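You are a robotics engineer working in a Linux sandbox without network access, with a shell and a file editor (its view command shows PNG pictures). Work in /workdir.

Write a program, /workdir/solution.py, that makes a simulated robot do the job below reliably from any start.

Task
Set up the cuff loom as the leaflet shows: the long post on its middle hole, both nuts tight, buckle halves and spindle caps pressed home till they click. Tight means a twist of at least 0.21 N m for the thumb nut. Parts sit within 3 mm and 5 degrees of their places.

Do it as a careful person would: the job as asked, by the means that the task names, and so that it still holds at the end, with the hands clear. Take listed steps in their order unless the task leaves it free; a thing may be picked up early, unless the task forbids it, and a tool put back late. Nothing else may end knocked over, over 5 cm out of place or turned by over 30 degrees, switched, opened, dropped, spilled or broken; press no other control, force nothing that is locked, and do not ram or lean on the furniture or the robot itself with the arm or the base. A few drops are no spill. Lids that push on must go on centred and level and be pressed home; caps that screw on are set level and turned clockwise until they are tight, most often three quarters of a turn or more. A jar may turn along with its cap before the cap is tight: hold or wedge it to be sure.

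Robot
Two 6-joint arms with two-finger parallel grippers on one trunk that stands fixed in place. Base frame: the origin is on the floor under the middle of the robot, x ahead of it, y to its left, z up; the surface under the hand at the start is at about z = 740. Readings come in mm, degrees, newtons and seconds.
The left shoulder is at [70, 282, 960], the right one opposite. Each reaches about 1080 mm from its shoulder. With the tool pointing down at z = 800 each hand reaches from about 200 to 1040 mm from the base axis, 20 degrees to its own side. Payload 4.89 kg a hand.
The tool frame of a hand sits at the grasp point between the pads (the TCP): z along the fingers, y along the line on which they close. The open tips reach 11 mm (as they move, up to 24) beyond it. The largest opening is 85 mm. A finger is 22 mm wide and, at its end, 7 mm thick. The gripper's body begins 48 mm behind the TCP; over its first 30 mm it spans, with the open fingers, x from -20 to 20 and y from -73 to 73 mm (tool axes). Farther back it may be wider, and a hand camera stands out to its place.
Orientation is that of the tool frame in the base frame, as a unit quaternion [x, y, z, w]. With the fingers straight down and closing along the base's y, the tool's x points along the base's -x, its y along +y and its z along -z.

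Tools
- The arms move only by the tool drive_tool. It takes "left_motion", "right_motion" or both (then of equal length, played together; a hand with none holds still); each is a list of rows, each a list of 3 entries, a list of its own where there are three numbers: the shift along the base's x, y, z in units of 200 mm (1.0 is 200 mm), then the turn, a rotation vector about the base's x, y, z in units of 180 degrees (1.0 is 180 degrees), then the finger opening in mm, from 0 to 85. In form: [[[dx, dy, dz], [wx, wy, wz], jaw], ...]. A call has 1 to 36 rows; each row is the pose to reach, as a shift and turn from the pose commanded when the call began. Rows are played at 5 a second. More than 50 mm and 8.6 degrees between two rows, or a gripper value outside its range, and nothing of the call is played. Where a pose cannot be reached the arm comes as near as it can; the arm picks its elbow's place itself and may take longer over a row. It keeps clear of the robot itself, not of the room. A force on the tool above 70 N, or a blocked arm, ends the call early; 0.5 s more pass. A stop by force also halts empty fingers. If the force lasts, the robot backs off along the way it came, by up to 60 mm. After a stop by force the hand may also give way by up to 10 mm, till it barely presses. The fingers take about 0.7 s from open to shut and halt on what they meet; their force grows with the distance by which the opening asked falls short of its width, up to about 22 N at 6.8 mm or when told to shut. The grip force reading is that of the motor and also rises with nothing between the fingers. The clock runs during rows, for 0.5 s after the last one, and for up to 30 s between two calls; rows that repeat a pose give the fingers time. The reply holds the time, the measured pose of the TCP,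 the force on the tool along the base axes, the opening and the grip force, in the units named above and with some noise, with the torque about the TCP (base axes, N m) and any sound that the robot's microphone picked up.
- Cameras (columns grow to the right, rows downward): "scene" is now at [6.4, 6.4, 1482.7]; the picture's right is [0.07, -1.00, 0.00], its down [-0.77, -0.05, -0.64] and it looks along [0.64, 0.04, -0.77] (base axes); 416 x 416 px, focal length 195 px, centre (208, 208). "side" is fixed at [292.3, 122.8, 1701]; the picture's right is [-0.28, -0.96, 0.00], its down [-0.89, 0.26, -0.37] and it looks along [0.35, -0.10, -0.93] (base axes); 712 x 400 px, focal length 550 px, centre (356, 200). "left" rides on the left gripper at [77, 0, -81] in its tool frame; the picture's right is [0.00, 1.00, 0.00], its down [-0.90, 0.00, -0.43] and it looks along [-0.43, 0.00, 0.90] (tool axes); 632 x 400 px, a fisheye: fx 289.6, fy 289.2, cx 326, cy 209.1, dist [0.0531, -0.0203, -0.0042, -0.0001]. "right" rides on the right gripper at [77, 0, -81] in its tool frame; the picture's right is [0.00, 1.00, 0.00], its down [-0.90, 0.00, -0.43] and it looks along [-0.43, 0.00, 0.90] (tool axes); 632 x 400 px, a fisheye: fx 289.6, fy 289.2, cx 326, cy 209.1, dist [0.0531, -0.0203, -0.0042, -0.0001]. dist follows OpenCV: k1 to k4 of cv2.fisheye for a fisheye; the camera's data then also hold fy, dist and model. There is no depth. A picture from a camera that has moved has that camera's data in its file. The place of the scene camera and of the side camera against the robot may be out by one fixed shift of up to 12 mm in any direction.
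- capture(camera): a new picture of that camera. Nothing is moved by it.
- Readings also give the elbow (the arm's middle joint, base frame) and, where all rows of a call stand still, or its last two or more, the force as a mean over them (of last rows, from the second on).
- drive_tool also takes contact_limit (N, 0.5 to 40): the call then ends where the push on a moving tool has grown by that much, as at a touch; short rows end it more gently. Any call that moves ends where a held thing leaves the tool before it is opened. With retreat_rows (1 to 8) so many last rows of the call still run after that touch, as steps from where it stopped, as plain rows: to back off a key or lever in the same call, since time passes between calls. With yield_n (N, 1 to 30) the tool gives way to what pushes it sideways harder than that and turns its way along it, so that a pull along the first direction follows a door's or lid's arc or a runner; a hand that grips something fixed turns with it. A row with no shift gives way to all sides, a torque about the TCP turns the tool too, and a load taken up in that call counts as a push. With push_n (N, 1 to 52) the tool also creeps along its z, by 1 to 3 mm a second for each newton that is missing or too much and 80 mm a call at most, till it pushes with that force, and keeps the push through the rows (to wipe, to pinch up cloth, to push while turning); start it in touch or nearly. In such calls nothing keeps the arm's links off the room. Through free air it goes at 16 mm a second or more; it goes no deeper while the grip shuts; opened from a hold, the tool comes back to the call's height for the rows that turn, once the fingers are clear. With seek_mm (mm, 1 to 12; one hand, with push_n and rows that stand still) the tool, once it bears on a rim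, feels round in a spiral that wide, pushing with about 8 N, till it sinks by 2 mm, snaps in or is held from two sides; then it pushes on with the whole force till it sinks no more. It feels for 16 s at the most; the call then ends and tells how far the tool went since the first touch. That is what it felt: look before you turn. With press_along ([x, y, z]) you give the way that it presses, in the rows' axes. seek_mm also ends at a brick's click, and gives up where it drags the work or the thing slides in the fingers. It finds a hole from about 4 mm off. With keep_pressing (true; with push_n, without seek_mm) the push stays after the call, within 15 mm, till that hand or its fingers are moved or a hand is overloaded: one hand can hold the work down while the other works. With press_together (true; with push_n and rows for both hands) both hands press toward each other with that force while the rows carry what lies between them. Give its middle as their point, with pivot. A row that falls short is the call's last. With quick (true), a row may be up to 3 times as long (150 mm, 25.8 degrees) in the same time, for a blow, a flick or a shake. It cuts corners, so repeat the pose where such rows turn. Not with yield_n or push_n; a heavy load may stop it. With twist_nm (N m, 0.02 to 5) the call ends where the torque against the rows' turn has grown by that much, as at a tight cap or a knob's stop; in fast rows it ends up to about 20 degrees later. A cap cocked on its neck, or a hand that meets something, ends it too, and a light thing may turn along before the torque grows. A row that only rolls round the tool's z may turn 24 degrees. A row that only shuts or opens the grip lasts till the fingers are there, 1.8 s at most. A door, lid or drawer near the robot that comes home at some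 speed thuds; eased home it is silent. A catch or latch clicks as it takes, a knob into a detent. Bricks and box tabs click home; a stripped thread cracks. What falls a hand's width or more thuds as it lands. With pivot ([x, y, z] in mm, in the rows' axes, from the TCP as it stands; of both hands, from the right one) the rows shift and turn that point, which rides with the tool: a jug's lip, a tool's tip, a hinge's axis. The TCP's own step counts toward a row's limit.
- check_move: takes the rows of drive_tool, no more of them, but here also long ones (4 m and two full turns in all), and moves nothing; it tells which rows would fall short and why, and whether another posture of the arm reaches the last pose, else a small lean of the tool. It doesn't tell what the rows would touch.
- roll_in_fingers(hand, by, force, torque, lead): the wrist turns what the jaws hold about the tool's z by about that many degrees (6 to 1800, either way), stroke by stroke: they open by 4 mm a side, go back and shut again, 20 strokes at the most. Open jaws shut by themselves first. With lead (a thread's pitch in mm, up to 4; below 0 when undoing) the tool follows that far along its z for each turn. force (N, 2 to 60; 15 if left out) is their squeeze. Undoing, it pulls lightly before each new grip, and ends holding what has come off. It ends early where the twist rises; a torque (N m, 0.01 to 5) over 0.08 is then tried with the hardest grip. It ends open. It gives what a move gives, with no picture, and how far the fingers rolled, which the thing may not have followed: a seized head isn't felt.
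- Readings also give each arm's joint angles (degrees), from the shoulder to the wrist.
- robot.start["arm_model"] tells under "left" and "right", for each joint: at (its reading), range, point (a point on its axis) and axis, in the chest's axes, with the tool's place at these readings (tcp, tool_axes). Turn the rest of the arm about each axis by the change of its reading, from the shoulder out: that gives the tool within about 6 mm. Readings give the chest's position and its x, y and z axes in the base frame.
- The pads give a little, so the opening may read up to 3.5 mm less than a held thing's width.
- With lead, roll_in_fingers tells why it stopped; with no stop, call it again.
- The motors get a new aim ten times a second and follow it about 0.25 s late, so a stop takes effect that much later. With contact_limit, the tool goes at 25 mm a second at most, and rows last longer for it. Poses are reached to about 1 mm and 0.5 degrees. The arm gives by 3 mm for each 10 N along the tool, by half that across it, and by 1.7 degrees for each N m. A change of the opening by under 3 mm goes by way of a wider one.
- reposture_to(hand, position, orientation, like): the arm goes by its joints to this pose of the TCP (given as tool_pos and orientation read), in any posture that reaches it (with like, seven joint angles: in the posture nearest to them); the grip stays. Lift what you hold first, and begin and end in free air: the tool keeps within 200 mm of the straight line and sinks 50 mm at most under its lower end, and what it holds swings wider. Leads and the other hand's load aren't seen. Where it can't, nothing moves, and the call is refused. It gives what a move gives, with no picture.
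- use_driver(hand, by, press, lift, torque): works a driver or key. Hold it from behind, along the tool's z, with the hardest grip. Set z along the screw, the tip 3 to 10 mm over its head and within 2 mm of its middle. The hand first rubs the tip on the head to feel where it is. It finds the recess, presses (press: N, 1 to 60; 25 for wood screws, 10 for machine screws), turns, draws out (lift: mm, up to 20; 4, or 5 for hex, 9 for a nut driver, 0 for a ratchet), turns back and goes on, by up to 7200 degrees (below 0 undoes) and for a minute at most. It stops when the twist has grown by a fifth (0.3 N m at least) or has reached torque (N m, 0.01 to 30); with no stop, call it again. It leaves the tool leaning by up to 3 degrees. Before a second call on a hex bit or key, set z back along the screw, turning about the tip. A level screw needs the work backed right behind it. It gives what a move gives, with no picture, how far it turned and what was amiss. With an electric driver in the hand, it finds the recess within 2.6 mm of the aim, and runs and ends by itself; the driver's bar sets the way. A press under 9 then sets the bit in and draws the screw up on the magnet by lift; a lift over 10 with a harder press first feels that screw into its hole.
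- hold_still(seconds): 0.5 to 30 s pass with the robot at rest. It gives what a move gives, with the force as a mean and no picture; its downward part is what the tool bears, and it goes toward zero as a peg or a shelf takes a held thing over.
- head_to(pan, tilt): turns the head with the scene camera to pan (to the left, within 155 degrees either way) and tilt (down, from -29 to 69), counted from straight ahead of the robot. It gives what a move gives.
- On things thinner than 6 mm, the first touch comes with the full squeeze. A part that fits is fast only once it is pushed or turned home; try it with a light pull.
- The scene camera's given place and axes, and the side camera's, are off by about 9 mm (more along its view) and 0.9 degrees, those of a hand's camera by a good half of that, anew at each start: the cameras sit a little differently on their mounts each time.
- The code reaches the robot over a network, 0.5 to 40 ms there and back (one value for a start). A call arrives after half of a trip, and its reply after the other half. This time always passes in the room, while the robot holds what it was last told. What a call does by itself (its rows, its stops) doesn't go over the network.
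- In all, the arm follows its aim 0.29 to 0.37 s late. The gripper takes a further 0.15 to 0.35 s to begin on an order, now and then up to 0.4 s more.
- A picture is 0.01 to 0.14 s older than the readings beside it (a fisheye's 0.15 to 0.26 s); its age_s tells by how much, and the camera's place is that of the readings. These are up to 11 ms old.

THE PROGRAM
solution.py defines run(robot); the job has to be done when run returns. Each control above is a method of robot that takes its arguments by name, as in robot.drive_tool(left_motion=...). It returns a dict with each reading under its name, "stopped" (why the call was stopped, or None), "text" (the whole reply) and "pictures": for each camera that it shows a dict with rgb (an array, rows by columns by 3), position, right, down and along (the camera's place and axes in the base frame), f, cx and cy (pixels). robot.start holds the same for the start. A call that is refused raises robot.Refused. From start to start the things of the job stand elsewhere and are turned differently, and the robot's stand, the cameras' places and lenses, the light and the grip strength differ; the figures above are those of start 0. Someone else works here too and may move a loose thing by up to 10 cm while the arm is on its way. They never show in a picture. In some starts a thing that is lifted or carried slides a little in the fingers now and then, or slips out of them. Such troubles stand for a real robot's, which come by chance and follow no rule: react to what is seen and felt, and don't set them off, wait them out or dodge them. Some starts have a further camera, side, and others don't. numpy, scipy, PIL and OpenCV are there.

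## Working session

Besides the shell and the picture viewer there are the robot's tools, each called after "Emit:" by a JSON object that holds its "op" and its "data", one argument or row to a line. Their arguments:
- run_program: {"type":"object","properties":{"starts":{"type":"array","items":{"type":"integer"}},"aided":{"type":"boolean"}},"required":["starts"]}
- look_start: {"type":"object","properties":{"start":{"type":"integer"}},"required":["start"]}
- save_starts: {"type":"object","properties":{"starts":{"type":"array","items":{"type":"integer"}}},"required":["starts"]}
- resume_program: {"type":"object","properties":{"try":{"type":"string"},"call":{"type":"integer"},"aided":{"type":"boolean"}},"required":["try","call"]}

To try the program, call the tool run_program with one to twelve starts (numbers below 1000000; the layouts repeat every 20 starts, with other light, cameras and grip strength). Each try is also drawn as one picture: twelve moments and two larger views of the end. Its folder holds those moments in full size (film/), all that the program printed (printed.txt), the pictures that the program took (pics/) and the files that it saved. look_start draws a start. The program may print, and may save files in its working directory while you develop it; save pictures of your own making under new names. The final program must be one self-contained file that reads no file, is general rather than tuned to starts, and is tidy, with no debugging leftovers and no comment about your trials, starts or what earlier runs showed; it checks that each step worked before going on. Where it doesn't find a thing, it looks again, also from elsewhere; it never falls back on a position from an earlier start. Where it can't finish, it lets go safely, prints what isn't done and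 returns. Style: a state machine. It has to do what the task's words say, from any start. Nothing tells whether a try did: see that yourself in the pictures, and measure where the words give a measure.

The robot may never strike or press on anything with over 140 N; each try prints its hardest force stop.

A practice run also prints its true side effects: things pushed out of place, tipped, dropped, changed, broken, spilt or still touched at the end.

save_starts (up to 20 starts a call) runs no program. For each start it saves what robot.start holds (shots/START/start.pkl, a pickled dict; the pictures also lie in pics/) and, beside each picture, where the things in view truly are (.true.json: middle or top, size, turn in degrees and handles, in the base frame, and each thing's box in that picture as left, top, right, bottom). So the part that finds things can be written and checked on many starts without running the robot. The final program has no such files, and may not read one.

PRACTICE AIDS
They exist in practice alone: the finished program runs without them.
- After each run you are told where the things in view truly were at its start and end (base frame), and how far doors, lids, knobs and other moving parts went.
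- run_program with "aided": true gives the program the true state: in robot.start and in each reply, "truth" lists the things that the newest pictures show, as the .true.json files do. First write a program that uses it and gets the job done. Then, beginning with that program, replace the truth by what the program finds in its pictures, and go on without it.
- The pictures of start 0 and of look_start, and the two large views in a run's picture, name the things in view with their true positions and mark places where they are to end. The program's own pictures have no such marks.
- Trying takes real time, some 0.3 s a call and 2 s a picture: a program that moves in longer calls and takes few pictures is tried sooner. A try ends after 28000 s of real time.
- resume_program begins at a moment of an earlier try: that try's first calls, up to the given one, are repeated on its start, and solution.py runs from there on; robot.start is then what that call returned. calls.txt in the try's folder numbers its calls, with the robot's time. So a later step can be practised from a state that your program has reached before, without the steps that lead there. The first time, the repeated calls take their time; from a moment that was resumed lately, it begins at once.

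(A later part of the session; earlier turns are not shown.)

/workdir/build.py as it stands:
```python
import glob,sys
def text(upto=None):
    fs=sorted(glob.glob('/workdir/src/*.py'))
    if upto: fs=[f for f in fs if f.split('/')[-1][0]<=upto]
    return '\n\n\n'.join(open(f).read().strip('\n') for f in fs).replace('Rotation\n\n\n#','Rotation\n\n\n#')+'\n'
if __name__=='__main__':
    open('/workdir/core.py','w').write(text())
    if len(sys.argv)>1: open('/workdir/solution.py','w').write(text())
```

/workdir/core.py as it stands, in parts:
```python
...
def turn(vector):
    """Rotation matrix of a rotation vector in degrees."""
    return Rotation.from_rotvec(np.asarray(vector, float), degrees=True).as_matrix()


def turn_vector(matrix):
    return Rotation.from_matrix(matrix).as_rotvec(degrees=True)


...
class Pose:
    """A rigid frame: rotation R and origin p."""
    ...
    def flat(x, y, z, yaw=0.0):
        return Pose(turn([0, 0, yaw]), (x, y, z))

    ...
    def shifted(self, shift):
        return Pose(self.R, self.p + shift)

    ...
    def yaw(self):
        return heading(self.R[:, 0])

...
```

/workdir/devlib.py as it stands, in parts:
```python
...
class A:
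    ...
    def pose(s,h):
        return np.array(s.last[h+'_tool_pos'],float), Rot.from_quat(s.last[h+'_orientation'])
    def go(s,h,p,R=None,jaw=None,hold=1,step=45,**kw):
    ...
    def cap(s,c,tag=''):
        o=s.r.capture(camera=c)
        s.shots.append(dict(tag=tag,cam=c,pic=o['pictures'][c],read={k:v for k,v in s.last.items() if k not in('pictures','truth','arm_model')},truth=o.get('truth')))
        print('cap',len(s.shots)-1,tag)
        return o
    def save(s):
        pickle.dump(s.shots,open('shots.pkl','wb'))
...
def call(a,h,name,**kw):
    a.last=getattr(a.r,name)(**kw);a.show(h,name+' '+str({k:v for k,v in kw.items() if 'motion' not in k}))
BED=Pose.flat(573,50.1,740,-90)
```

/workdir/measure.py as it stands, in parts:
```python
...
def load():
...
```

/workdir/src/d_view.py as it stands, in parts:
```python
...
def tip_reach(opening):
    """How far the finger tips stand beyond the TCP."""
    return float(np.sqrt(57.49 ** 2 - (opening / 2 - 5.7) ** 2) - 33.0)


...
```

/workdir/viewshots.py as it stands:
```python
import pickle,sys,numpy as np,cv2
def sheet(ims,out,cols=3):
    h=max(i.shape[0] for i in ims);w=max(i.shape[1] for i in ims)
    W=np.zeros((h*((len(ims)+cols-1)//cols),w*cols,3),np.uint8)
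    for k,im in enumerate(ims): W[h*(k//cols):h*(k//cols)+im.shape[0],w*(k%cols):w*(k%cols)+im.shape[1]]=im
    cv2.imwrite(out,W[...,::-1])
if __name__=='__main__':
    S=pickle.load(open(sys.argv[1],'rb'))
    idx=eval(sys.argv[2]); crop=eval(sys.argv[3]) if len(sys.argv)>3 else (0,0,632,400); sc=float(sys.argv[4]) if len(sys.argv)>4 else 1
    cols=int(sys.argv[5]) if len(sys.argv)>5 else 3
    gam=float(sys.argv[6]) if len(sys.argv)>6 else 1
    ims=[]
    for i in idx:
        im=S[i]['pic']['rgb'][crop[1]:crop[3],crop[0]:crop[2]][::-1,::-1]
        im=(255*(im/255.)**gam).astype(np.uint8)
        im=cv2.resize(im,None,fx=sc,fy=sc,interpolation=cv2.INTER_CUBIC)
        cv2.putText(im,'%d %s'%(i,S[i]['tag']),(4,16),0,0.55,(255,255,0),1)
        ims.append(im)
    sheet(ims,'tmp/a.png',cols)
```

```bash
cd /workdir && tail -30 runs/006_start0/printed.txt | cut -c1-260 && cat > solution.py <<'EOF'
import sys; sys.path.insert(0,'/workdir')
from devlib import *
def run(robot):
    a=A(robot)
    h='right'
    call(a,h,'hold_still',seconds=0.5)
    print(a.last['text'])
    s=BED([165,0,42])
    p,R=a.pose(h)
    a.jaw[h]=42
    a.go(h,[s[0],s[1],781+7.5-7+tip_reach(29)])
    a.cap(h,'pre')
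    call(a,h,'roll_in_fingers',hand=h,by=1500,lead=2.5,torque=0.3);a.cap(h,'rolled')
    print(a.last['text'])
    a.save()
EOF
```

```text
go [572.1 -51.2 833.7] left [572.3, -51.4, 832.8] [-0.704, 0.71, -0.003, 0.001] F [0.5, 0.5, -3.0] T [0.01, 0.02, 0.0] w 40.0 21.9 
rel [ 0.  0. -3.] left [572.2, -51.1, 830.0] [-0.704, 0.71, -0.002, 0.001] F [0.5, 0.3, -2.5] T [0.01, -0.01, 0.02] w 40.0 21.7 
go [572.1 -51.2 827.7] left [572.3, -51.2, 827.6] [-0.704, 0.71, 0.001, 0.004] F [0.0, -0.1, -2.6] T [0.04, 0.0, 0.0] w 40.0 21.7 
cap 7 over
go [572.1 -51.2 797.7] left [572.5, -51.2, 799.7] [-0.705, 0.709, -0.001, -0.001] F [2.4, -0.2, 1.3] T [0.03, -0.16, 0.06] w 40.0 21.3 
cap 8 in
rel [0 0 0] left [572.4, -51.2, 799.9] [-0.705, 0.709, -0.001, 0.001] F [-0.6, -0.6, -0.1] T [0.04, -0.02, 0.03] w 56.2 0.0 
cap 9 rel
rel [ 0  0 90] left [571.7, -51.0, 888.5] [-0.705, 0.709, -0.001, 0.001] F [-0.2, 0.5, 0.2] T [0.02, -0.02, 0.04] w 56.2 0.1 
go [480 560 960] left [480.4, 560.0, 960.4] [0.003, 1.0, 0.002, 0.001] F [0.2, -0.1, 0.9] T [-0.02, 0.0, 0.0] w 56.2 0.1 
go [ 748. -139.  880.] right [748.4, -138.8, 880.3] [-0.043, 0.999, -0.001, 0.002] F [0.1, -0.2, -0.5] T [0.01, 0.05, -0.05] w 45.6 0.1 
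go [ 748.  -139.   777.8] right [747.3, -139.6, 777.1] [-0.043, 0.999, 0.003, 0.0] F [0.7, 0.5, 0.3] T [0.0, 0.03, 0.02] w 44.6 0.0 
rel [ 0.  0. -3.] right [747.5, -139.7, 774.2] [-0.043, 0.999, 0.003, 0.0] F [0.4, 0.9, -0.1] T [0.02, 0.02, 0.03] w 44.6 0.1 
go [ 748.  -139.   771.8] right [748.8, -138.5, 772.1] [-0.047, 0.999, -0.001, 0.0] F [1.6, 0.8, 0.4] T [-0.05, 0.02, -0.03] w 44.6 0.0 
cap 10 pre
rel [0 0 0] right [748.8, -138.5, 772.2] [-0.047, 0.999, -0.001, 0.0] F [0.4, 0.6, -0.1] T [0.01, -0.02, -0.02] w 27.8 21.7 
cap 11 grip
go [ 748.8 -138.5  880. ] right [748.9, -137.4, 880.1] [-0.047, 0.999, -0.001, 0.0] F [0.5, 0.1, -0.7] T [0.01, 0.03, 0.03] w 27.8 22.2 
go [ 573.  -114.9  880. ] right [573.3, -115.6, 879.6] [0.924, -0.383, 0.001, 0.0] F [0.4, 1.1, -0.9] T [-0.02, 0.04, -0.03] w 27.8 21.6 
go [ 573.  -114.9  822.8] right [572.4, -114.2, 822.9] [0.924, -0.383, 0.002, 0.001] F [0.0, -0.5, 0.0] T [0.0, 0.0, 0.01] w 27.8 21.6 
rel [ 0.  0. -3.] right [572.1, -114.3, 819.2] [0.924, -0.383, 0.001, 0.0] F [0.1, -0.3, -1.3] T [-0.01, -0.01, -0.01] w 27.8 22.1 
go [ 573.  -114.9  816.8] right [573.2, -115.4, 817.1] [0.924, -0.383, 0.001, 0.0] F [1.2, -0.2, -0.8] T [-0.01, 0.02, 0.02] w 27.8 21.4 
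cap 12 over
go [ 573.  -114.9  803.8] right [572.8, -114.7, 813.1] [0.924, -0.383, 0.001, 0.0] F [-0.4, 0.5, -1.3] T [0.0, 0.02, 0.02] w 27.8 21.5 stopped in row 6 (right hand): the force on the tool changed by as much as was asked; the commanded pose now lies on the row'
     > stopped in row 6 (right hand): the force on the tool changed by as much as was asked; the commanded pose now lies on the row's line, as far along as the tool got
cap 13 on
roll_in_fingers {'hand': 'right', 'by': 360, 'lead': 1.25, 'torque': 0.3} right [572.8, -114.8, 809.6] [0.383, 0.924, 0.001, -0.005] F [0.0, -0.1, -0.1] T [-0.04, 0.01, -0.02] w 41.8 0.1 
     > fingers rolled: 360.0
     > strokes: 3
cap 14 rolled
```

Emit:
{"op": "resume_program", "data": {
  "try": "006_start0",
  "call": 56,
  "aided": true
}}

```text
start 0: the program ran to its end; ended at 166 s after 5 calls; force stops 0; side effects: none; picture: runs/007_start0/film.png
truly, at the start (base frame, mm): cuff loom bed middle [604.0, 50.0, 761.0], turned -90.0 degrees; short post middle [668.0, -110.0, 770.0], turned 88.0 degrees; long post middle [702.0, 242.0, 770.0], turned -71.0 degrees; bobbin spindle middle [748.0, 76.0, 781.0], turned 90.0 degrees; orange bobbin middle [492.0, 344.0, 762.0], turned 26.0 degrees; bobbin spindle middle [748.0, 24.0, 781.0], turned 90.0 degrees; green bobbin middle [718.0, -253.0, 762.0], turned 0.0 degrees; red buckle tongue middle [621.0, -269.0, 746.0], turned 20.0 degrees; red buckle socket middle [597.0, 357.0, 746.0], turned -169.0 degrees; thumb nut middle [698.0, 382.0, 747.0], turned 90.0 degrees; thumb nut middle [748.0, -139.0, 747.0], turned 80.0 degrees; spindle cap middle [491.0, 232.0, 749.0], turned -36.0 degrees; spindle cap middle [493.0, -186.0, 749.0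], turned -54.0 degrees; pin block middle [573.0, -360.0, 752.0], turned -78.0 degrees; guide plate middle [678.0, -350.0, 745.0], turned -98.0 degrees; white sample bracelet middle [594.0, 523.0, 749.0], turned -58.0 degrees
truly, at the end (base frame, mm): cuff loom bed middle [604.0, 50.0, 761.0], turned -90.0 degrees; short post middle [573.0, 208.0, 788.0], turned 89.0 degrees; long post middle [573.0, -81.0, 788.0], turned -88.0 degrees; bobbin spindle middle [748.0, 76.0, 781.0], turned 90.0 degrees; orange bobbin middle [492.0, 344.0, 762.0], turned 26.0 degrees; bobbin spindle middle [748.0, 24.0, 781.0], turned 90.0 degrees; green bobbin middle [718.0, -253.0, 762.0], turned 0.0 degrees; red buckle tongue middle [621.0, -269.0, 746.0], turned 20.0 degrees; red buckle socket middle [597.0, 357.0, 746.0], turned -169.0 degrees; thumb nut middle [698.0, 382.0, 747.0], turned 90.0 degrees; thumb nut middle [572.0, -115.0, 776.0], turned -68.0 degrees; spindle cap middle [491.0, 232.0, 749.0], turned -36.0 degrees; spindle cap middle [493.0, -186.0, 749.0], turned -54.0 degrees; purple sample bracelet middle [472.0, 527.0, 749.0], turned 132.0 degrees; teal tier middle [493.0, 650.0, 761.0], turned -86.0 degrees; white sample bracelet middle [594.0, 523.0, 749.0], turned -58.0 degrees
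hold_still {'seconds': 0.5} right [573.1, -115.7, 805.0] [0.384, 0.923, 0.003, -0.001] F [-0.8, -0.2, -0.1] T [-0.01, -0.02, -0.02] w 42.0 0.0 
time_s: 99.0
left_tool_pos: [481.5, 560.8, 965.4]
left_orientation: [0.003, 1.0, 0.0, -0.004]
left_force: [0.5, -0.3, 0.4]
left_mean force: [-0.01, 0.02, 0.17]
left_ft_torque: [-0.01, 0.0, 0.03]
left_width: 56.6
left_finger_force: 0.0
left_joint angles: [-35.9, -3.3, 0.0, 120.1, 116.4, 90.3, -36.3]
left_elbow: [44.7, 400.2, 1386.5]
right_tool_pos: [573.1, -115.7, 805.0]
right_orientation: [0.384, 0.923, 0.003, -0.001]
right_force: [-0.8, -0.2, -0.1]
right_mean force: [-0.14, 0.06, 0.0]
right_ft_torque: [-0.01, -0.02, -0.02]
right_width: 42.0
right_finger_force: 0.0
right_joint angles: [17.6, 29.5, 0.0, 106.8, 136.5, 89.7, 62.7]
right_elbow: [257.1, -350.5, 1332.6]
chest position: [0.2, 0.1, 959.9]
chest axes: [[1.0, 0.0, 0.0], [0.0, 1.0, 0.0], [0.0, 0.0, 1.0]]
head pan, tilt: [4.0, 50.2]
go [ 573.  -114.9  805.3] right [573.0, -114.6, 804.9] [0.384, 0.923, 0.003, -0.001] F [0.8, 0.1, -0.1] T [0.01, 0.0, -0.01] w 42.0 0.1 
cap 0 pre
roll_in_fingers {'hand': 'right', 'by': 1500, 'lead': 2.5, 'torque': 0.3} right [572.6, -114.7, 802.5] [0.925, 0.379, 0.004, 0.004] F [0.1, 0.1, 0.0] T [0.01, 0.0, 0.0] w 42.0 0.2 
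     > fingers rolled: 990.0
     > strokes: 7
cap 1 rolled
time_s: 165.9
left_tool_pos: [481.4, 560.8, 965.4]
left_orientation: [0.003, 1.0, 0.0, -0.004]
left_force: [-1.2, 0.9, 0.7]
left_mean force: [-0.11, -0.1, 0.06]
left_ft_torque: [0.01, -0.03, 0.02]
left_width: 56.6
left_finger_force: 0.1
left_joint angles: [-35.9, -3.3, 0.0, 120.1, 116.4, 90.3, -36.3]
left_elbow: [44.7, 400.2, 1386.5]
right_tool_pos: [572.6, -114.7, 802.5]
right_orientation: [0.925, 0.379, 0.004, 0.004]
right_force: [0.1, 0.1, 0.0]
right_mean force: [-0.03, -0.2, 0.14]
right_ft_torque: [0.01, 0.0, 0.0]
right_width: 42.0
right_finger_force: 0.2
right_joint angles: [18.0, 29.7, 0.0, 106.9, 137.1, 90.5, 153.4]
right_elbow: [260.9, -344.5, 1329.6]
chest position: [0.2, 0.1, 959.9]
chest axes: [[1.0, 0.0, 0.0], [0.0, 1.0, 0.0], [0.0, 0.0, 1.0]]
head pan, tilt: [4.0, 50.2]
fingers rolled: 990.0
strokes: 7
```

```bash
cd /workdir && ls runs/007_start0 runs/007_start0/* && python3 - <<'EOF'
import pickle
S=pickle.load(open('runs/007_start0/shots.pkl','rb'))
for s in S:
    print({k:v for k,v in s['read'].items() if not k.startswith('left') and k!='text'})
    for t in s['truth']['things'] if isinstance(s['truth'],dict) else s['truth']:
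        if 'nut' in t['name'] or 'post' in t['name']: print(t)
EOF
python3 viewshots.py runs/007_start0/shots.pkl "[0,1]" "(176,100,476,330)" 2.5 2 0.7
```

```text
runs/007_start0/calls.txt
runs/007_start0/film.png
runs/007_start0/printed.txt
runs/007_start0/shots.pkl
runs/007_start0/solution.py

runs/007_start0:
calls.txt
film
film.png
pics
printed.txt
shots.pkl
solution.py

runs/007_start0/film:
00_0s.png
01_5s.png
02_16s.png
03_23s.png
04_35s.png
05_41s.png
06_52s.png
07_57s.png
08_71s.png
09_77s.png
10_166s.png
11_166s.png

runs/007_start0/pics:
071_right.json
071_right.png
074_right.json
074_right.png
077_right.json
077_right.png
{'stopped': None, 'time_s': 100.1, 'right_tool_pos': [573.0, -114.6, 804.9], 'right_orientation': [0.384, 0.923, 0.003, -0.001], 'right_force': [0.8, 0.1, -0.1], 'right_ft_torque': [0.01, 0.0, -0.01], 'right_width': 42.0, 'right_finger_force': 0.1, 'right_joint angles': [17.7, 29.5, 0.0, 106.7, 136.5, 89.7, 62.8], 'right_elbow': [257.1, -350.5, 1332.6], "right joints allow a turn about the tool's z of": [110.0, -230.0], 'chest position': [0.2, 0.1, 959.9], 'chest axes': [[1.0, 0.0, 0.0], [0.0, 1.0, 0.0], [0.0, 0.0, 1.0]], 'head pan, tilt': [4.0, 50.2]}
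{'name': 'short post', 'centre': [573.0, 208.0, 788.0], 'size': [61.0, 40.0, 79.0], 'yaw': 89.0, 'tilt': 90, 'foot_top_z': [758.0, 819.0]}
{'name': 'long post', 'centre': [573.0, -81.0, 788.0], 'size': [61.0, 40.0, 131.0], 'yaw': -88.0, 'tilt': 90, 'foot_top_z': [758.0, 819.0]}
{'name': 'thumb nut', 'centre': [698.0, 382.0, 747.0], 'size': [30.0, 30.0, 15.0], 'yaw': 90.0, 'tilt': 0, 'foot_top_z': [740.0, 755.0]}
{'name': 'thumb nut', 'centre': [573.0, -115.0, 780.0], 'size': [30.0, 30.0, 15.0], 'yaw': -157.0, 'tilt': 0, 'foot_top_z': [772.0, 787.0]}
{'stopped': None, 'time_s': 165.9, 'right_tool_pos': [572.6, -114.7, 802.5], 'right_orientation': [0.925, 0.379, 0.004, 0.004], 'right_force': [0.1, 0.1, 0.0], 'right_mean force': [-0.03, -0.2, 0.14], 'right_ft_torque': [0.01, 0.0, 0.0], 'right_width': 42.0, 'right_finger_force': 0.2, 'right_joint angles': [18.0, 29.7, 0.0, 106.9, 137.1, 90.5, 153.4], 'right_elbow': [260.9, -344.5, 1329.6], 'chest position': [0.2, 0.1, 959.9], 'chest axes': [[1.0, 0.0, 0.0], [0.0, 1.0, 0.0], [0.0, 0.0, 1.0]], 'head pan, tilt': [4.0, 50.2], 'fingers rolled': 990.0, 'strokes': 7}
{'name': 'short post', 'centre': [573.0, 208.0, 788.0], 'size': [61.0, 40.0, 79.0], 'yaw': 89.0, 'tilt': 90, 'foot_top_z': [758.0, 819.0]}
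{'name': 'long post', 'centre': [573.0, -81.0, 788.0], 'size': [61.0, 40.0, 131.0], 'yaw': -88.0, 'tilt': 90, 'foot_top_z': [758.0, 819.0]}
{'name': 'thumb nut', 'centre': [698.0, 382.0, 747.0], 'size': [30.0, 30.0, 15.0], 'yaw': 90.0, 'tilt': 0, 'foot_top_z': [740.0, 755.0]}
{'name': 'thumb nut', 'centre': [572.0, -115.0, 776.0], 'size': [30.0, 30.0, 15.0], 'yaw': -68.0, 'tilt': 0, 'foot_top_z': [769.0, 784.0]}
```

View /workdir/tmp/a.png

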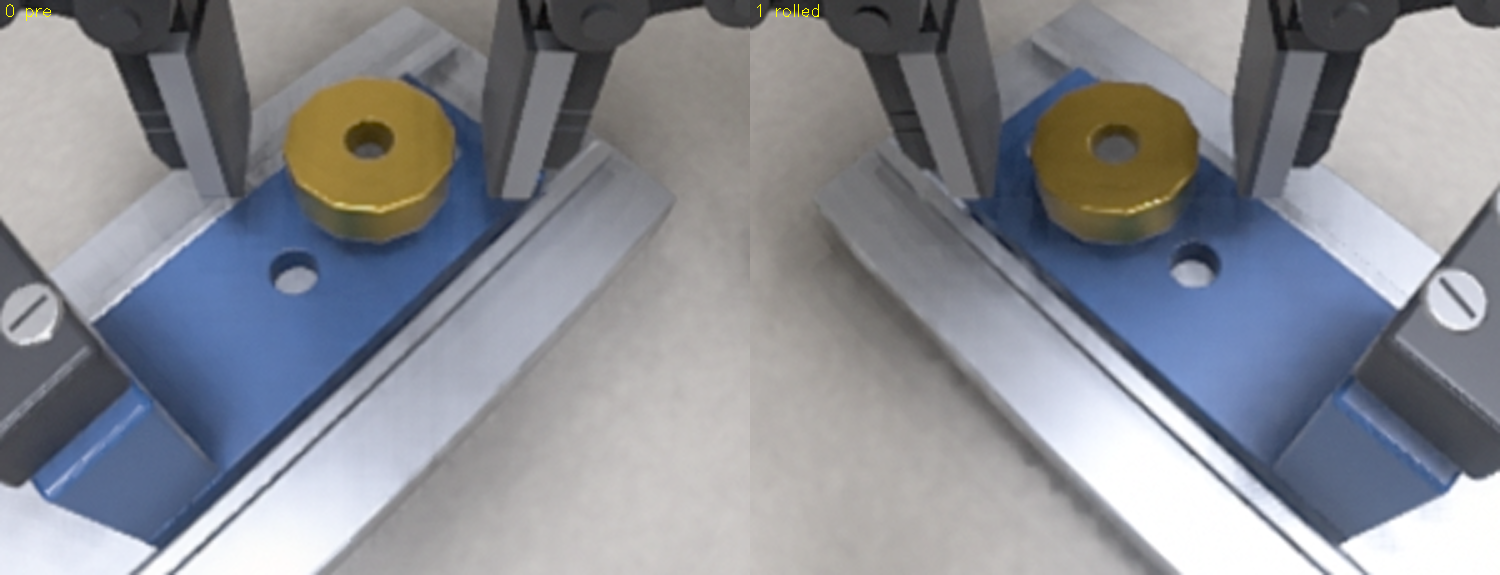

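```bash
cd /workdir
cat > src/e_arm.py <<'EOF'
# ----------------------------------------------------------------------------- arms

def pointing_down(point, yaw):
    """The tool pose with the fingers straight down and its x (the camera's side) toward yaw."""
    return Pose(turn([0, 0, yaw]) @ np.diag([1.0, -1.0, -1.0]), point)


class Arm:
    """One arm: its last readings, the pose it was last told (aim) and ways to move it."""

    def __init__(self, robot, side):
        self.robot, self.side = robot, side
        self.read(robot.start)
        self.aim, self.jaw = self.pose, min(self.width, 85.0)

    def read(self, reply):
        def reading(name):
            return reply[f"{self.side}_{name}"]
        self.reply, self.stopped = reply, reply.get("stopped")
        self.pose = Pose(Rotation.from_quat(reading("orientation")).as_matrix(), reading("tool_pos"))
        self.force = np.array(reply.get(f"{self.side}_mean force", reading("force")), float)
        self.torque = np.array(reading("ft_torque"), float)
        self.width, self.joints = reading("width"), reading("joint angles")

    def drive(self, steps, **options):
        """Plays (pose, opening) steps, in as many calls as they need, till one is stopped."""
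        for first in range(0, len(steps), 36):
            part = steps[first:first + 36]
            rows = [[((pose.p - self.aim.p) / 200).tolist(),
                     (turn_vector(pose.R @ self.aim.R.T) / 180).tolist(), float(jaw)]
                    for pose, jaw in part]
            self.read(self.robot.drive_tool(**{f"{self.side}_motion": rows}, **options))
            before, (self.aim, self.jaw) = self.aim, part[-1]
            if self.stopped:
                self.aim = self.pose
                break

    def line(self, start, end, jaw, step=45.0, twist=8.0):
        shift, spin = end.p - start.p, turn_vector(end.R @ start.R.T)
        count = int(max(1, np.ceil(np.linalg.norm(shift) / step), np.ceil(np.linalg.norm(spin) / twist)))
        return [(Pose(turn(spin * t) @ start.R, start.p + shift * t), jaw)
                for t in np.arange(1, count + 1) / count]

    def move(self, *targets, jaw=None, step=45.0, twist=8.0, rest=1, **options):
        jaw, steps, at = self.jaw if jaw is None else jaw, [], self.aim
        for target in targets:
            steps += self.line(at, target, jaw, step, twist)
            at = target
        self.drive(steps + steps[-1:] * rest, **options)

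    def grip(self, jaw):
        self.drive([(self.aim, jaw)])
EOF
python3 build.py
cat > xlib.py <<'EOF'
from core import *
import pickle
np.set_printoptions(suppress=True,precision=2,linewidth=200)
SHOTS=[]
STD=('time_s','left_','right_','chest','head pan','left joints','right joints')
class X(Arm):
    def __init__(s,robot,side,jaw=None):
        s.quiet=True;super().__init__(robot,side);s.quiet=False
        if jaw is not None: s.jaw=jaw
    def read(s,reply):
        super().read(reply)
        if s.quiet: return
        print(s.side[0],'t%.0f'%reply['time_s'],s.pose.p,'yaw %.1f'%s.pose.yaw,'tilt',turn_vector(s.pose.R@pointing_down((0,0,0),s.pose.yaw).R.T)[:2],'F',s.force,'T',s.torque,'w',s.width,reply[s.side+'_finger_force'],'j6',s.joints[-1],(s.stopped or '')[:90])
        for l in reply['text'].split('\n'):
            if not l.startswith(STD) and l!=s.stopped: print('     >',l)
    def call(s,name,**kw):
        print(name,kw);s.read(getattr(s.robot,name)(**kw));s.aim=s.pose
    def cap(s,tag='',names=()):
        o=s.robot.capture(camera=s.side)
        tr=o.get('truth');tr=tr['things'] if isinstance(tr,dict) else tr
        SHOTS.append(dict(tag=tag,cam=s.side,pic=o['pictures'][s.side],read={k:v for k,v in s.reply.items() if k not in('pictures','truth','arm_model')},truth=tr))
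        print('cap',len(SHOTS)-1,tag,[(t['name'],t['centre'],t['yaw'],t['tilt'],t['foot_top_z']) for t in tr or [] if any(n in t['name'] for n in names)])
        pickle.dump(SHOTS,open('shots.pkl','wb'))
    def travel(s,P,z=880,**kw):
        up=s.aim.shifted([0,0,max(0,z-s.aim.p[2])]);over=P.shifted([0,0,max(0,z-P.p[2])])
        s.move(up,over,**kw)
    def fine(s,P,way=(0,0,-1),**kw):
        way=np.array(way,float)
        s.move(P.shifted(-12*way),rest=0,**kw);s.move(P.shifted(-6*way),step=2,rest=2)
        e=s.pose.p-s.aim.p;s.aim=Pose(s.pose.R,s.pose.p)
        s.move(P,step=2,rest=2)
T=pointing_down
BED=Pose.flat(573,50.1,740,-90)
EOF
cat > solution.py <<'EOF'
import sys; sys.path.insert(0,'/workdir')
from xlib import *
def run(robot):
    R=X(robot,'right',42);L=X(robot,'left')
    s=BED([165,0,42])
    R.move(T([s[0],s[1],776+7.5-7+tip_reach(29)],90))
    R.cap('pre',['nut'])
    for k in range(3):
        R.call('roll_in_fingers',hand='right',by=600,lead=1.25,torque=0.3);R.cap('rolled',['nut'])
        if R.reply['fingers rolled']<590: break
    R.jaw=42
    R.move(R.aim.shifted([0,0,100]))
    # table touch
    for w in (29,):
        R.travel(T([450,-280,790],0),jaw=w)
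        R.move(T([450,-280,755],0),step=1,contact_limit=2)
        R.call('hold_still',seconds=0.5);print('tip',R.pose.p[2]-740,tip_reach(R.width))
        R.move(T([450,-280,790],0),jaw=8)
        R.move(T([450,-280,755],0),step=1,contact_limit=2)
        R.call('hold_still',seconds=0.5);print('tip',R.pose.p[2]-740,tip_reach(R.width))
        R.move(T([450,-280,790],0),jaw=55)
        R.move(T([450,-280,755],0),step=1,contact_limit=2)
        R.call('hold_still',seconds=0.5);print('tip',R.pose.p[2]-740,tip_reach(R.width))
    R.move(T([450,-400,900],0))
    G=T([697.6,382,740+8+tip_reach(29)],180)
    L.travel(G,jaw=45);L.fine(G);L.grip(0);L.cap('grip')
    s=BED([-185,0,42]);P=T([s[0],s[1],s[2]+8+tip_reach(29)],90)
    L.travel(P);L.fine(P.shifted([0,0,3]));L.cap('over',['nut'])
    L.move(P.shifted([0,0,-12]),step=1.5,contact_limit=4);L.cap('on',['nut'])
EOF
```

```text
(no output)
```

Emit:
{"op": "resume_program", "data": {
  "try": "007_start0",
  "call": 61,
  "aided": true
}}

```text
start 0: the program ran to its end; ended at 312 s after 33 calls; force stops 0; side effects: cuff nut0 is still touched; picture: runs/008_start0/film.png
truly, at the start (base frame, mm): cuff loom bed middle [604.0, 50.0, 761.0], turned -90.0 degrees; short post middle [668.0, -110.0, 770.0], turned 88.0 degrees; long post middle [702.0, 242.0, 770.0], turned -71.0 degrees; bobbin spindle middle [748.0, 76.0, 781.0], turned 90.0 degrees; orange bobbin middle [492.0, 344.0, 762.0], turned 26.0 degrees; bobbin spindle middle [748.0, 24.0, 781.0], turned 90.0 degrees; green bobbin middle [718.0, -253.0, 762.0], turned 0.0 degrees; red buckle tongue middle [621.0, -269.0, 746.0], turned 20.0 degrees; red buckle socket middle [597.0, 357.0, 746.0], turned -169.0 degrees; thumb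 nut middle [698.0, 382.0, 747.0], turned 90.0 degrees; thumb nut middle [748.0, -139.0, 747.0], turned 80.0 degrees; spindle cap middle [491.0, 232.0, 749.0], turned -36.0 degrees; spindle cap middle [493.0, -186.0, 749.0], turned -54.0 degrees; pin block middle [573.0, -360.0, 752.0], turned -78.0 degrees; guide plate middle [678.0, -350.0, 745.0], turned -98.0 degrees; white sample bracelet middle [594.0, 523.0, 749.0], turned -58.0 degrees
truly, at the end (base frame, mm): cuff loom bed middle [604.0, 50.0, 761.0], turned -90.0 degrees; short post middle [572.0, 208.0, 788.0], turned 89.0 degrees; long post middle [572.0, -81.0, 788.0], turned 85.0 degrees; bobbin spindle middle [748.0, 76.0, 781.0], turned 90.0 degrees; orange bobbin middle [492.0, 344.0, 762.0], turned 26.0 degrees; bobbin spindle middle [748.0, 24.0, 781.0], turned 90.0 degrees; green bobbin middle [718.0, -253.0, 762.0], turned 0.0 degrees; red buckle tongue middle [621.0, -269.0, 746.0], turned 20.0 degrees; red buckle socket middle [597.0, 357.0, 746.0], turned -169.0 degrees; thumb nut middle [573.0, 235.0, 781.0], turned 0.0 degrees; thumb nut middle [572.0, -115.0, 773.0], turned 179.0 degrees; spindle cap middle [491.0, 232.0, 749.0], turned -36.0 degrees; spindle cap middle [493.0, -186.0, 749.0], turned -54.0 degrees; pin block middle [573.0, -360.0, 752.0], turned -78.0 degrees; guide plate middle [678.0, -350.0, 745.0], turned -98.0 degrees; ball post middle [693.0, -435.0, 756.0], turned -90.0 degrees
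6 [ 451.4 -275.5  768.8] yaw -2.7 tilt [-0.46 -0.22] F [-0.5  0.6  0.1] T [ 0.01 -0.01  0.04] w 55.4 0.2 j6 -175.3 
     > right hand out of reach, approached as far as the arm can: row 1 (row 1: joint 6 at its end (1 is at the shoulder); short by 22.0 mm and 3.0 degrees)
r t289 [ 451.2 -274.5  760.2] yaw -2.9 tilt [-0.46 -0.22] F [ 0.3 -0.4  1.5] T [-0.02 -0.02 -0.01] w 55.4 0.4 j6 -175.2 stopped in row 11 (right hand): the force on the tool changed by as much as was asked; the
hold_still {'seconds': 0.5}
r t290 [ 451.2 -274.4  760.3] yaw -2.9 tilt [-0.46 -0.22] F [0.23 0.04 0.39] T [-0.04 -0.02 -0.02] w 55.4 0.1 j6 -175.2 
tip 20.299999999999955 20.114029220159907
r t291 [ 450.3 -279.7  767.2] yaw -3.4 tilt [-0.46 -0.22] F [-0.1 -0.9  0.4] T [ 0.   -0.03 -0.02] w 55.4 0.1 j6 -175.4 
     > right hand out of reach, approached as far as the arm can: row 1 (row 1: joint 6 at its end (1 is at the shoulder); short by 30.0 mm and 1.0 degrees)
l t294 [697.4 382.3 879. ] yaw -180.0 tilt [0.11 0.11] F [ 0.3  0.4 -0.1] T [ 0.02 -0.02  0.02] w 45.6 0.0 j6 -8.6 
l t296 [698.  381.6 783.5] yaw -180.0 tilt [0.11 0.11] F [-0.3  0.7  0.1] T [-0.04 -0.02  0.  ] w 45.6 0.1 j6 -8.6 
l t297 [697.7 381.5 777.9] yaw 180.0 tilt [ 0.11 -0.  ] F [ 0.1  -0.12  0.19] T [ 0.   -0.02  0.  ] w 45.6 0.0 j6 -8.6 
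l t299 [697.3 382.4 771.6] yaw 180.0 tilt [ 0.11 -0.  ] F [ 0.1   0.23 -0.04] T [ 0.04  0.02 -0.02] w 45.6 0.1 j6 -8.6 
l t301 [697.3 382.4 771.6] yaw 180.0 tilt [ 0.11 -0.  ] F [0.04 0.06 0.11] T [0.03 0.01 0.03] w 30.0 21.8 j6 -8.6 
cap 3 grip []
l t305 [573.  235.7 879.8] yaw 90.1 tilt [-0.    0.16] F [-0.2  0.6  0.3] T [0.01 0.   0.02] w 30.0 21.7 j6 -84.3 
l t306 [572.2 234.5 829. ] yaw 90.2 tilt [-0.    0.16] F [ 0.4 -0.1 -1.3] T [0.01 0.   0.  ] w 30.0 21.7 j6 -84.2 
l t308 [573.2 235.7 822.3] yaw 90.2 tilt [-0.    0.16] F [ 0.28 -0.04 -0.6 ] T [0.01 0.01 0.  ] w 30.0 22.1 j6 -84.3 
l t310 [572.4 234.9 817.1] yaw 89.7 tilt [0.   0.16] F [-0.17 -0.15 -0.47] T [0.01 0.03 0.  ] w 30.0 21.9 j6 -84.7 
cap 4 over [('thumb nut', [572.0, 234.0, 793.0], 0.0, 0, [785.0, 801.0]), ('thumb nut', [572.0, -115.0, 773.0], 179.0, 0, [766.0, 781.0])]
l t312 [572.6 235.1 805.4] yaw 89.7 tilt [0.   0.16] F [ 0.  -1.2 -0.3] T [-0.01  0.    0.  ] w 30.0 22.4 j6 -84.7 stopped in row 10 (left hand): the force on the tool changed by as much as was asked; the 
cap 5 on [('thumb nut', [573.0, 235.0, 781.0], 0.0, 0, [773.0, 788.0]), ('thumb nut', [572.0, -115.0, 773.0], 179.0, 0, [766.0, 781.0])]
```

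```bash
cd /workdir && head -40 runs/008_start0/printed.txt | cut -c1-330; python3 viewshots.py runs/008_start0/shots.pkl "[0,2,4,5]" "(126,60,526,400)" 1.7 2 0.7
```

```text
r t168 [ 572.5 -114.7  800.6] yaw 89.8 tilt [-0.16 -0.16] F [-0.4  0.2  0. ] T [-0.01 -0.02 -0.02] w 42.0 0.0 j6 108.0 
cap 0 pre [('thumb nut', [698.0, 382.0, 747.0], 90.0, 0, [740.0, 755.0]), ('thumb nut', [572.0, -115.0, 776.0], -68.0, 0, [769.0, 784.0])]
roll_in_fingers {'hand': 'right', 'by': 600, 'lead': 1.25, 'torque': 0.3}
r t219 [ 571.9 -115.4  799.1] yaw -150.5 tilt [0.16 0.28] F [ 0.    0.11 -0.21] T [ 0.02 -0.02  0.01] w 42.5 0.2 j6 -11.9 
     > fingers rolled: 600.0
     > strokes: 5
cap 1 rolled [('thumb nut', [698.0, 382.0, 747.0], 90.0, 0, [740.0, 755.0]), ('thumb nut', [572.0, -115.0, 774.0], 52.0, 0, [767.0, 782.0])]
roll_in_fingers {'hand': 'right', 'by': 600, 'lead': 1.25, 'torque': 0.3}
r t246 [ 572.4 -115.1  798.6] yaw -159.6 tilt [0.09 0.13] F [-0.09 -0.03 -0.12] T [-0.01  0.03  0.03] w 42.5 0.1 j6 -2.6 the twist at the wrist rose to the torque asked for
     > fingers rolled: 245.0
     > strokes: 4
     > stopped: the twist at the wrist rose to the torque asked for
cap 2 rolled [('thumb nut', [698.0, 382.0, 747.0], 90.0, 0, [740.0, 755.0]), ('thumb nut', [572.0, -115.0, 773.0], 179.0, 0, [766.0, 781.0])]
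r t248 [ 572.  -115.1  899.1] yaw -159.6 tilt [0.09 0.13] F [ 0.2 -0.2 -0.4] T [-0.03 -0.01  0.03] w 42.5 0.2 j6 -2.6 
r t253 [ 452.1 -276.4  880.1] yaw -3.2 tilt [-0.12 -0.23] F [ 0.7 -0.7 -0.6] T [-0.02  0.    0.01] w 29.4 0.1 j6 -175.4 
     > right hand out of reach, approached as far as the arm can: row 21 (row 21: joint 6 at its end (1 is at the shoulder); short by 4.0 mm and 3.0 degrees)
r t261 [ 452.7 -276.5  844.9] yaw -3.3 tilt [-0.12 -0.11] F [0.9 0.5 0.1] T [-0.02  0.03  0.  ] w 29.4 0.1 j6 -175.3 
r t269 [ 453.  -275.6  808.2] yaw -3.3 tilt [-0.12 -0.11] F [-0.8  0.3  0.4] T [-0.02 -0.02 -0.01] w 29.4 0.2 j6 -175.2 
r t277 [ 452.2 -276.2  772.6] yaw -3.3 tilt [-0.12 -0.11] F [-0.3 -0.5 -0.7] T [0.01 0.   0.  ] w 29.4 0.1 j6 -175.3 
r t280 [ 452.2 -276.2  763.6] yaw -3.3 tilt [-0.12 -0.11] F [-0.1 -0.2 -0.1] T [ 0.02  0.02 -0.03] w 29.4 0.0 j6 -175.3 stopped in row 11 (right hand): the force on the tool changed by as much as was asked; the
hold_still {'seconds': 0.5}
r t281 [ 452.1 -276.2  763.6] yaw -3.3 tilt [-0.12 -0.11] F [-0.01 -0.2   0.34] T [-0.02  0.01  0.  ] w 29.4 0.0 j6 -175.3 
tip 23.600000000000023 23.781159727501162
r t282 [ 452.1 -276.1  767.7] yaw -3.3 tilt [-0.12 -0.11] F [-0.1 -0.1  1.2] T [-0.01  0.   -0.02] w 8.6 0.1 j6 -175.3 
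     > right hand out of reach, approached as far as the arm can: row 1 (row 1: joint 6 at its end (1 is at the shoulder); short by 22.0 mm and 3.0 degrees)
r t284 [ 451.3 -275.4  764.3] yaw -3.3 tilt [-0.12 -0.11] F [ 0.4  0.1 -0.4] T [-0.03  0.03  0.  ] w 8.6 0.0 j6 -175.2 stopped in row 6 (right hand): the force on the tool changed by as much as was asked; the 
hold_still {'seconds': 0.5}
r t285 [ 451.2 -275.4  764.3] yaw -3.3 tilt [-0.12 -0.11] F [-0.08  0.29 -0.03] T [0. 0. 0.] w 8.6 0.0 j6 -175.1 
tip 24.299999999999955 24.472951029158054
r t286 [ 451.4 -275.5  768.8] yaw -2.7 tilt [-0.46 -0.22] F [-0.5  0.6  0.1] T [ 0.01 -0.01  0.04] w 55.4 0.2 j6 -175.3 
     > right hand out of reach, approached as far as the arm can: row 1 (row 1: joint 6 at its end (1 is at the shoulder); short by 22.0 mm and 3.0 degrees)
r t289 [ 451.2 -274.5  760.2] yaw -2.9 tilt [-0.46 -0.22] F [ 0.3 -0.4  1.5] T [-0.02 -0.02 -0.01] w 55.4 0.4 j6 -175.2 stopped in row 11 (right hand): the force on the tool changed by as much as was asked; the
hold_still {'seconds': 0.5}
r t290 [ 451.2 -274.4  760.3] yaw -2.9 tilt [-0.46 -0.22] F [0.23 0.04 0.39] T [-0.04 -0.02 -0.02] w 55.4 0.1 j6 -175.2 
tip 20.299999999999955 20.114029220159907
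r t291 [ 450.3 -279.7  767.2] yaw -3.4 tilt [-0.46 -0.22] F [-0.1 -0.9  0.4] T [ 0.   -0.03 -0.02] w 55.4 0.1 j6 -175.4 
     > right hand out of reach, approached as far as the arm can: row 1 (row 1: joint 6 at its end (1 is at the shoulder); short by 30.0 mm and 1.0 degrees)
l t294 [697.4 382.3 879. ] yaw -180.0 tilt [0.11 0.11] F [ 0.3  0.4 -0.1] T [ 0.02 -0.02  0.02] w 45.6 0.0 j6 -8.6 
l t296 [698.  381.6 783.5] yaw -180.0 tilt [0.11 0.11] F [-0.3  0.7  0.1] T [-0.04 -0.02  0.  ] w 45.6 0.1 j6 -8.6 
l t297 [697.7 381.5 777.9] yaw 180.0 tilt [ 0.11 -0.  ] F [ 0.1  -0.12  0.19] T [ 0.   -0.02  0.  ] w 45.6 0.0 j6 -8.6 
```

View /workdir/tmp/a.png

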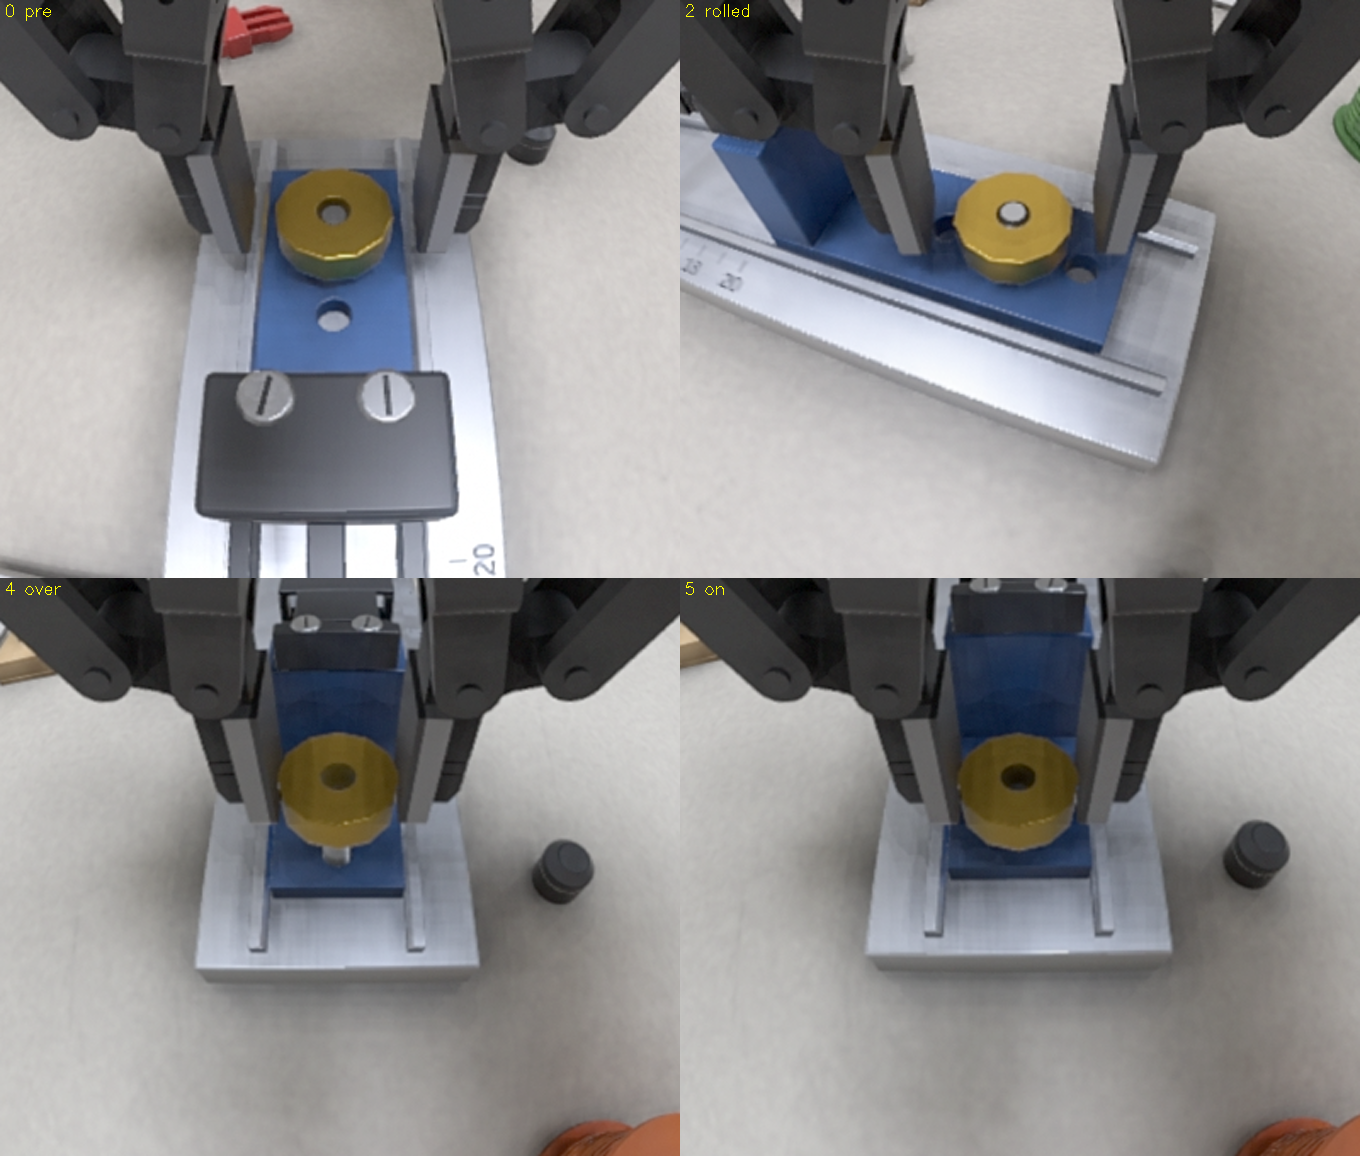

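```bash
cd /workdir
cat > solution.py <<'EOF'
import sys; sys.path.insert(0,'/workdir')
from xlib import *
def run(robot):
    L=Arm(robot,'left')
    def rep(tag):
        print('%-28s'%tag,'t%.1f'%L.reply['time_s'],L.pose.p-L.aim.p,turn_vector(L.pose.R@L.aim.R.T),L.joints)
    for P in (T([573,235,900],120),T([750,50,900],200)):
        L.move(P);rep('big')
        L.move(P,rest=3);rep('stay')
        for k in range(3):
            L.move(L.aim.shifted([0,0,-6]),step=2,rest=1);rep('down 6 step 2')
        for k in range(3):
            L.move(L.aim.shifted([0,0,-6]),step=1,rest=1);rep('down 6 step 1')
        for k in range(3):
            L.move(L.aim.shifted([0,0,-6]),step=0.5,rest=1);rep('down 6 step .5')
        for k in range(3):
            L.move(L.aim.shifted([0,0,-6]),step=6,rest=1);rep('down 6 step 6')
        for k in range(3):
            L.move(L.aim.shifted([0,0,-6]),step=2,rest=1,contact_limit=10);rep('down 6 step 2 cl')
        for k in range(3):
            L.move(L.aim.shifted([0,0,6]),step=2,rest=1,contact_limit=10);rep('up 6 step 2 cl')
        for k in range(6):
            L.move(L.aim.shifted([0.3,0,0]),rest=1);rep('x .3')
        for k in range(6):
            L.move(L.aim.shifted([0,0.3,0]),rest=1);rep('y .3')
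EOF
```

```text
(no output)
```

Emit:
{"op": "run_program", "data": {
  "starts": [0],
  "aided": true
}}

```text
start 0: the program ran to its end; ended at 99 s after 64 calls; force stops 0; side effects: none; picture: runs/009_start0/film.png
truly, at the start (base frame, mm): cuff loom bed middle [604.0, 50.0, 761.0], turned -90.0 degrees; short post middle [668.0, -110.0, 770.0], turned 88.0 degrees; long post middle [702.0, 242.0, 770.0], turned -71.0 degrees; bobbin spindle middle [748.0, 76.0, 781.0], turned 90.0 degrees; orange bobbin middle [492.0, 344.0, 762.0], turned 26.0 degrees; bobbin spindle middle [748.0, 24.0, 781.0], turned 90.0 degrees; green bobbin middle [718.0, -253.0, 762.0], turned 0.0 degrees; red buckle tongue middle [621.0, -269.0, 746.0], turned 20.0 degrees; red buckle socket middle [597.0, 357.0, 746.0], turned -169.0 degrees; thumb nut middle [698.0, 382.0, 747.0], turned 90.0 degrees; thumb nut middle [748.0, -139.0, 747.0], turned 80.0 degrees; spindle cap middle [491.0, 232.0, 749.0], turned -36.0 degrees; spindle cap middle [493.0, -186.0, 749.0], turned -54.0 degrees; pin block middle [573.0, -360.0, 752.0], turned -78.0 degrees; guide plate middle [678.0, -350.0, 745.0], turned -98.0 degrees; white sample bracelet middle [594.0, 523.0, 749.0], turned -58.0 degrees
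truly, at the end (base frame, mm): cuff loom bed middle [604.0, 50.0, 761.0], turned -90.0 degrees; short post middle [668.0, -110.0, 770.0], turned 88.0 degrees; long post middle [702.0, 242.0, 770.0], turned -71.0 degrees; bobbin spindle middle [748.0, 76.0, 781.0], turned 90.0 degrees; orange bobbin middle [492.0, 344.0, 762.0], turned 26.0 degrees; bobbin spindle middle [748.0, 24.0, 781.0], turned 90.0 degrees; green bobbin middle [718.0, -253.0, 762.0], turned 0.0 degrees; red buckle tongue middle [621.0, -269.0, 746.0], turned 20.0 degrees; red buckle socket middle [597.0, 357.0, 746.0], turned -169.0 degrees; thumb nut middle [698.0, 382.0, 747.0], turned 90.0 degrees; thumb nut middle [748.0, -139.0, 747.0], turned 80.0 degrees; spindle cap middle [491.0, 232.0, 749.0], turned -36.0 degrees; spindle cap middle [493.0, -186.0, 749.0], turned -54.0 degrees; cuff loom leaflet middle [889.0, 32.0, 873.0], turned -88.0 degrees; pin block middle [573.0, -360.0, 752.0], turned -78.0 degrees; guide plate middle [678.0, -350.0, 745.0], turned -98.0 degrees
  t74.4 [-0.5 -0.4  0.4] [ 0.11  0.02 -0.08] [18.4, 47.5, 0.0, 66.4, 113.8, 90.1, 38.4]
down 6 step 6                t75.5 [-0.1 -0.5 -0.4] [ 0.11  0.02 -0.08] [18.4, 47.9, 0.0, 66.7, 114.5, 90.1, 38.4]
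down 6 step 6                t76.6 [-0.3  0.1 -0.5] [ 0.23  0.04 -0.08] [18.4, 48.3, 0.0, 67.0, 115.1, 90.1, 38.3]
down 6 step 6                t77.7 [-0.1 -0.2 -0.6] [ 0.11  0.02 -0.08] [18.4, 48.7, 0.0, 67.2, 115.8, 90.1, 38.3]
down 6 step 2 cl             t79.1 [ 0.  -0.1 -0.9] [ 0.11  0.02 -0.08] [18.4, 49.1, 0.0, 67.4, 116.4, 90.1, 38.3]
down 6 step 2 cl             t80.6 [ 0.   0.  -0.3] [ 0.23  0.04 -0.08] [18.4, 49.4, 0.0, 67.7, 117.0, 90.1, 38.3]
down 6 step 2 cl             t82.1 [ 0.  -0.2  0. ] [ 0.11  0.02 -0.08] [18.4, 49.8, 0.0, 67.9, 117.6, 90.1, 38.3]
up 6 step 2 cl               t83.5 [-0.2 -0.3 -0.5] [ 0.11  0.02 -0.08] [18.4, 49.4, 0.0, 67.7, 117.0, 90.1, 38.3]
up 6 step 2 cl               t85.0 [ 0.  -0.2  0.4] [ 0.11  0.02 -0.08] [18.4, 49.0, 0.0, 67.4, 116.3, 90.1, 38.3]
up 6 step 2 cl               t86.5 [-0.1 -0.1  0.1] [ 0.11  0.02 -0.08] [18.4, 48.6, 0.0, 67.2, 115.7, 90.1, 38.4]
x .3                         t87.6 [-0.4 -0.1  0. ] [ 0.11  0.02 -0.08] [18.4, 48.6, 0.0, 67.2, 115.7, 90.1, 38.4]
x .3                         t88.6 [ 0.  -0.2  0. ] [ 0.11  0.02 -0.08] [18.4, 48.7, 0.0, 67.0, 115.6, 90.1, 38.3]
x .3                         t89.7 [-0.3 -0.2  0. ] [ 0.11  0.02 -0.08] [18.4, 48.7, 0.0, 67.0, 115.6, 90.1, 38.3]
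x .3                         t90.8 [-0.6 -0.2  0. ] [ 0.11  0.02 -0.08] [18.4, 48.7, 0.0, 67.0, 115.6, 90.1, 38.3]
x .3                         t91.9 [ 0.2 -0.3  0.1] [ 0.23  0.04 -0.08] [18.4, 48.9, 0.0, 66.7, 115.5, 90.1, 38.3]
x .3                         t92.9 [-0.1 -0.3  0.1] [ 0.11  0.02 -0.08] [18.4, 48.9, 0.0, 66.7, 115.5, 90.1, 38.3]
y .3                         t94.0 [-0.1 -0.6  0.1] [ 0.11  0.02 -0.08] [18.4, 48.9, 0.0, 66.7, 115.5, 90.1, 38.3]
y .3                         t95.1 [-0.1 -0.9  0.1] [ 0.11  0.02 -0.08] [18.4, 48.9, 0.0, 66.7, 115.5, 90.1, 38.3]
y .3                         t96.1 [-0.1 -0.2  0.1] [ 0.11  0.02 -0.08] [18.3, 48.8, 0.0, 66.9, 115.6, 90.1, 38.2]
y .3                         t97.2 [-0.1 -0.6  0. ] [ 0.11  0.02 -0.08] [18.3, 48.8, 0.0, 66.9, 115.6, 90.1, 38.2]
y .3                         t98.3 [-0.1 -0.9  0. ] [ 0.11  0.02 -0.08] [18.3, 48.8, 0.0, 66.9, 115.6, 90.1, 38.2]
y .3                         t99.4 [0.  0.1 0.1] [ 0.11  0.02 -0.08] [18.2, 48.7, 0.0, 67.0, 115.6, 90.1, 38.2]
```

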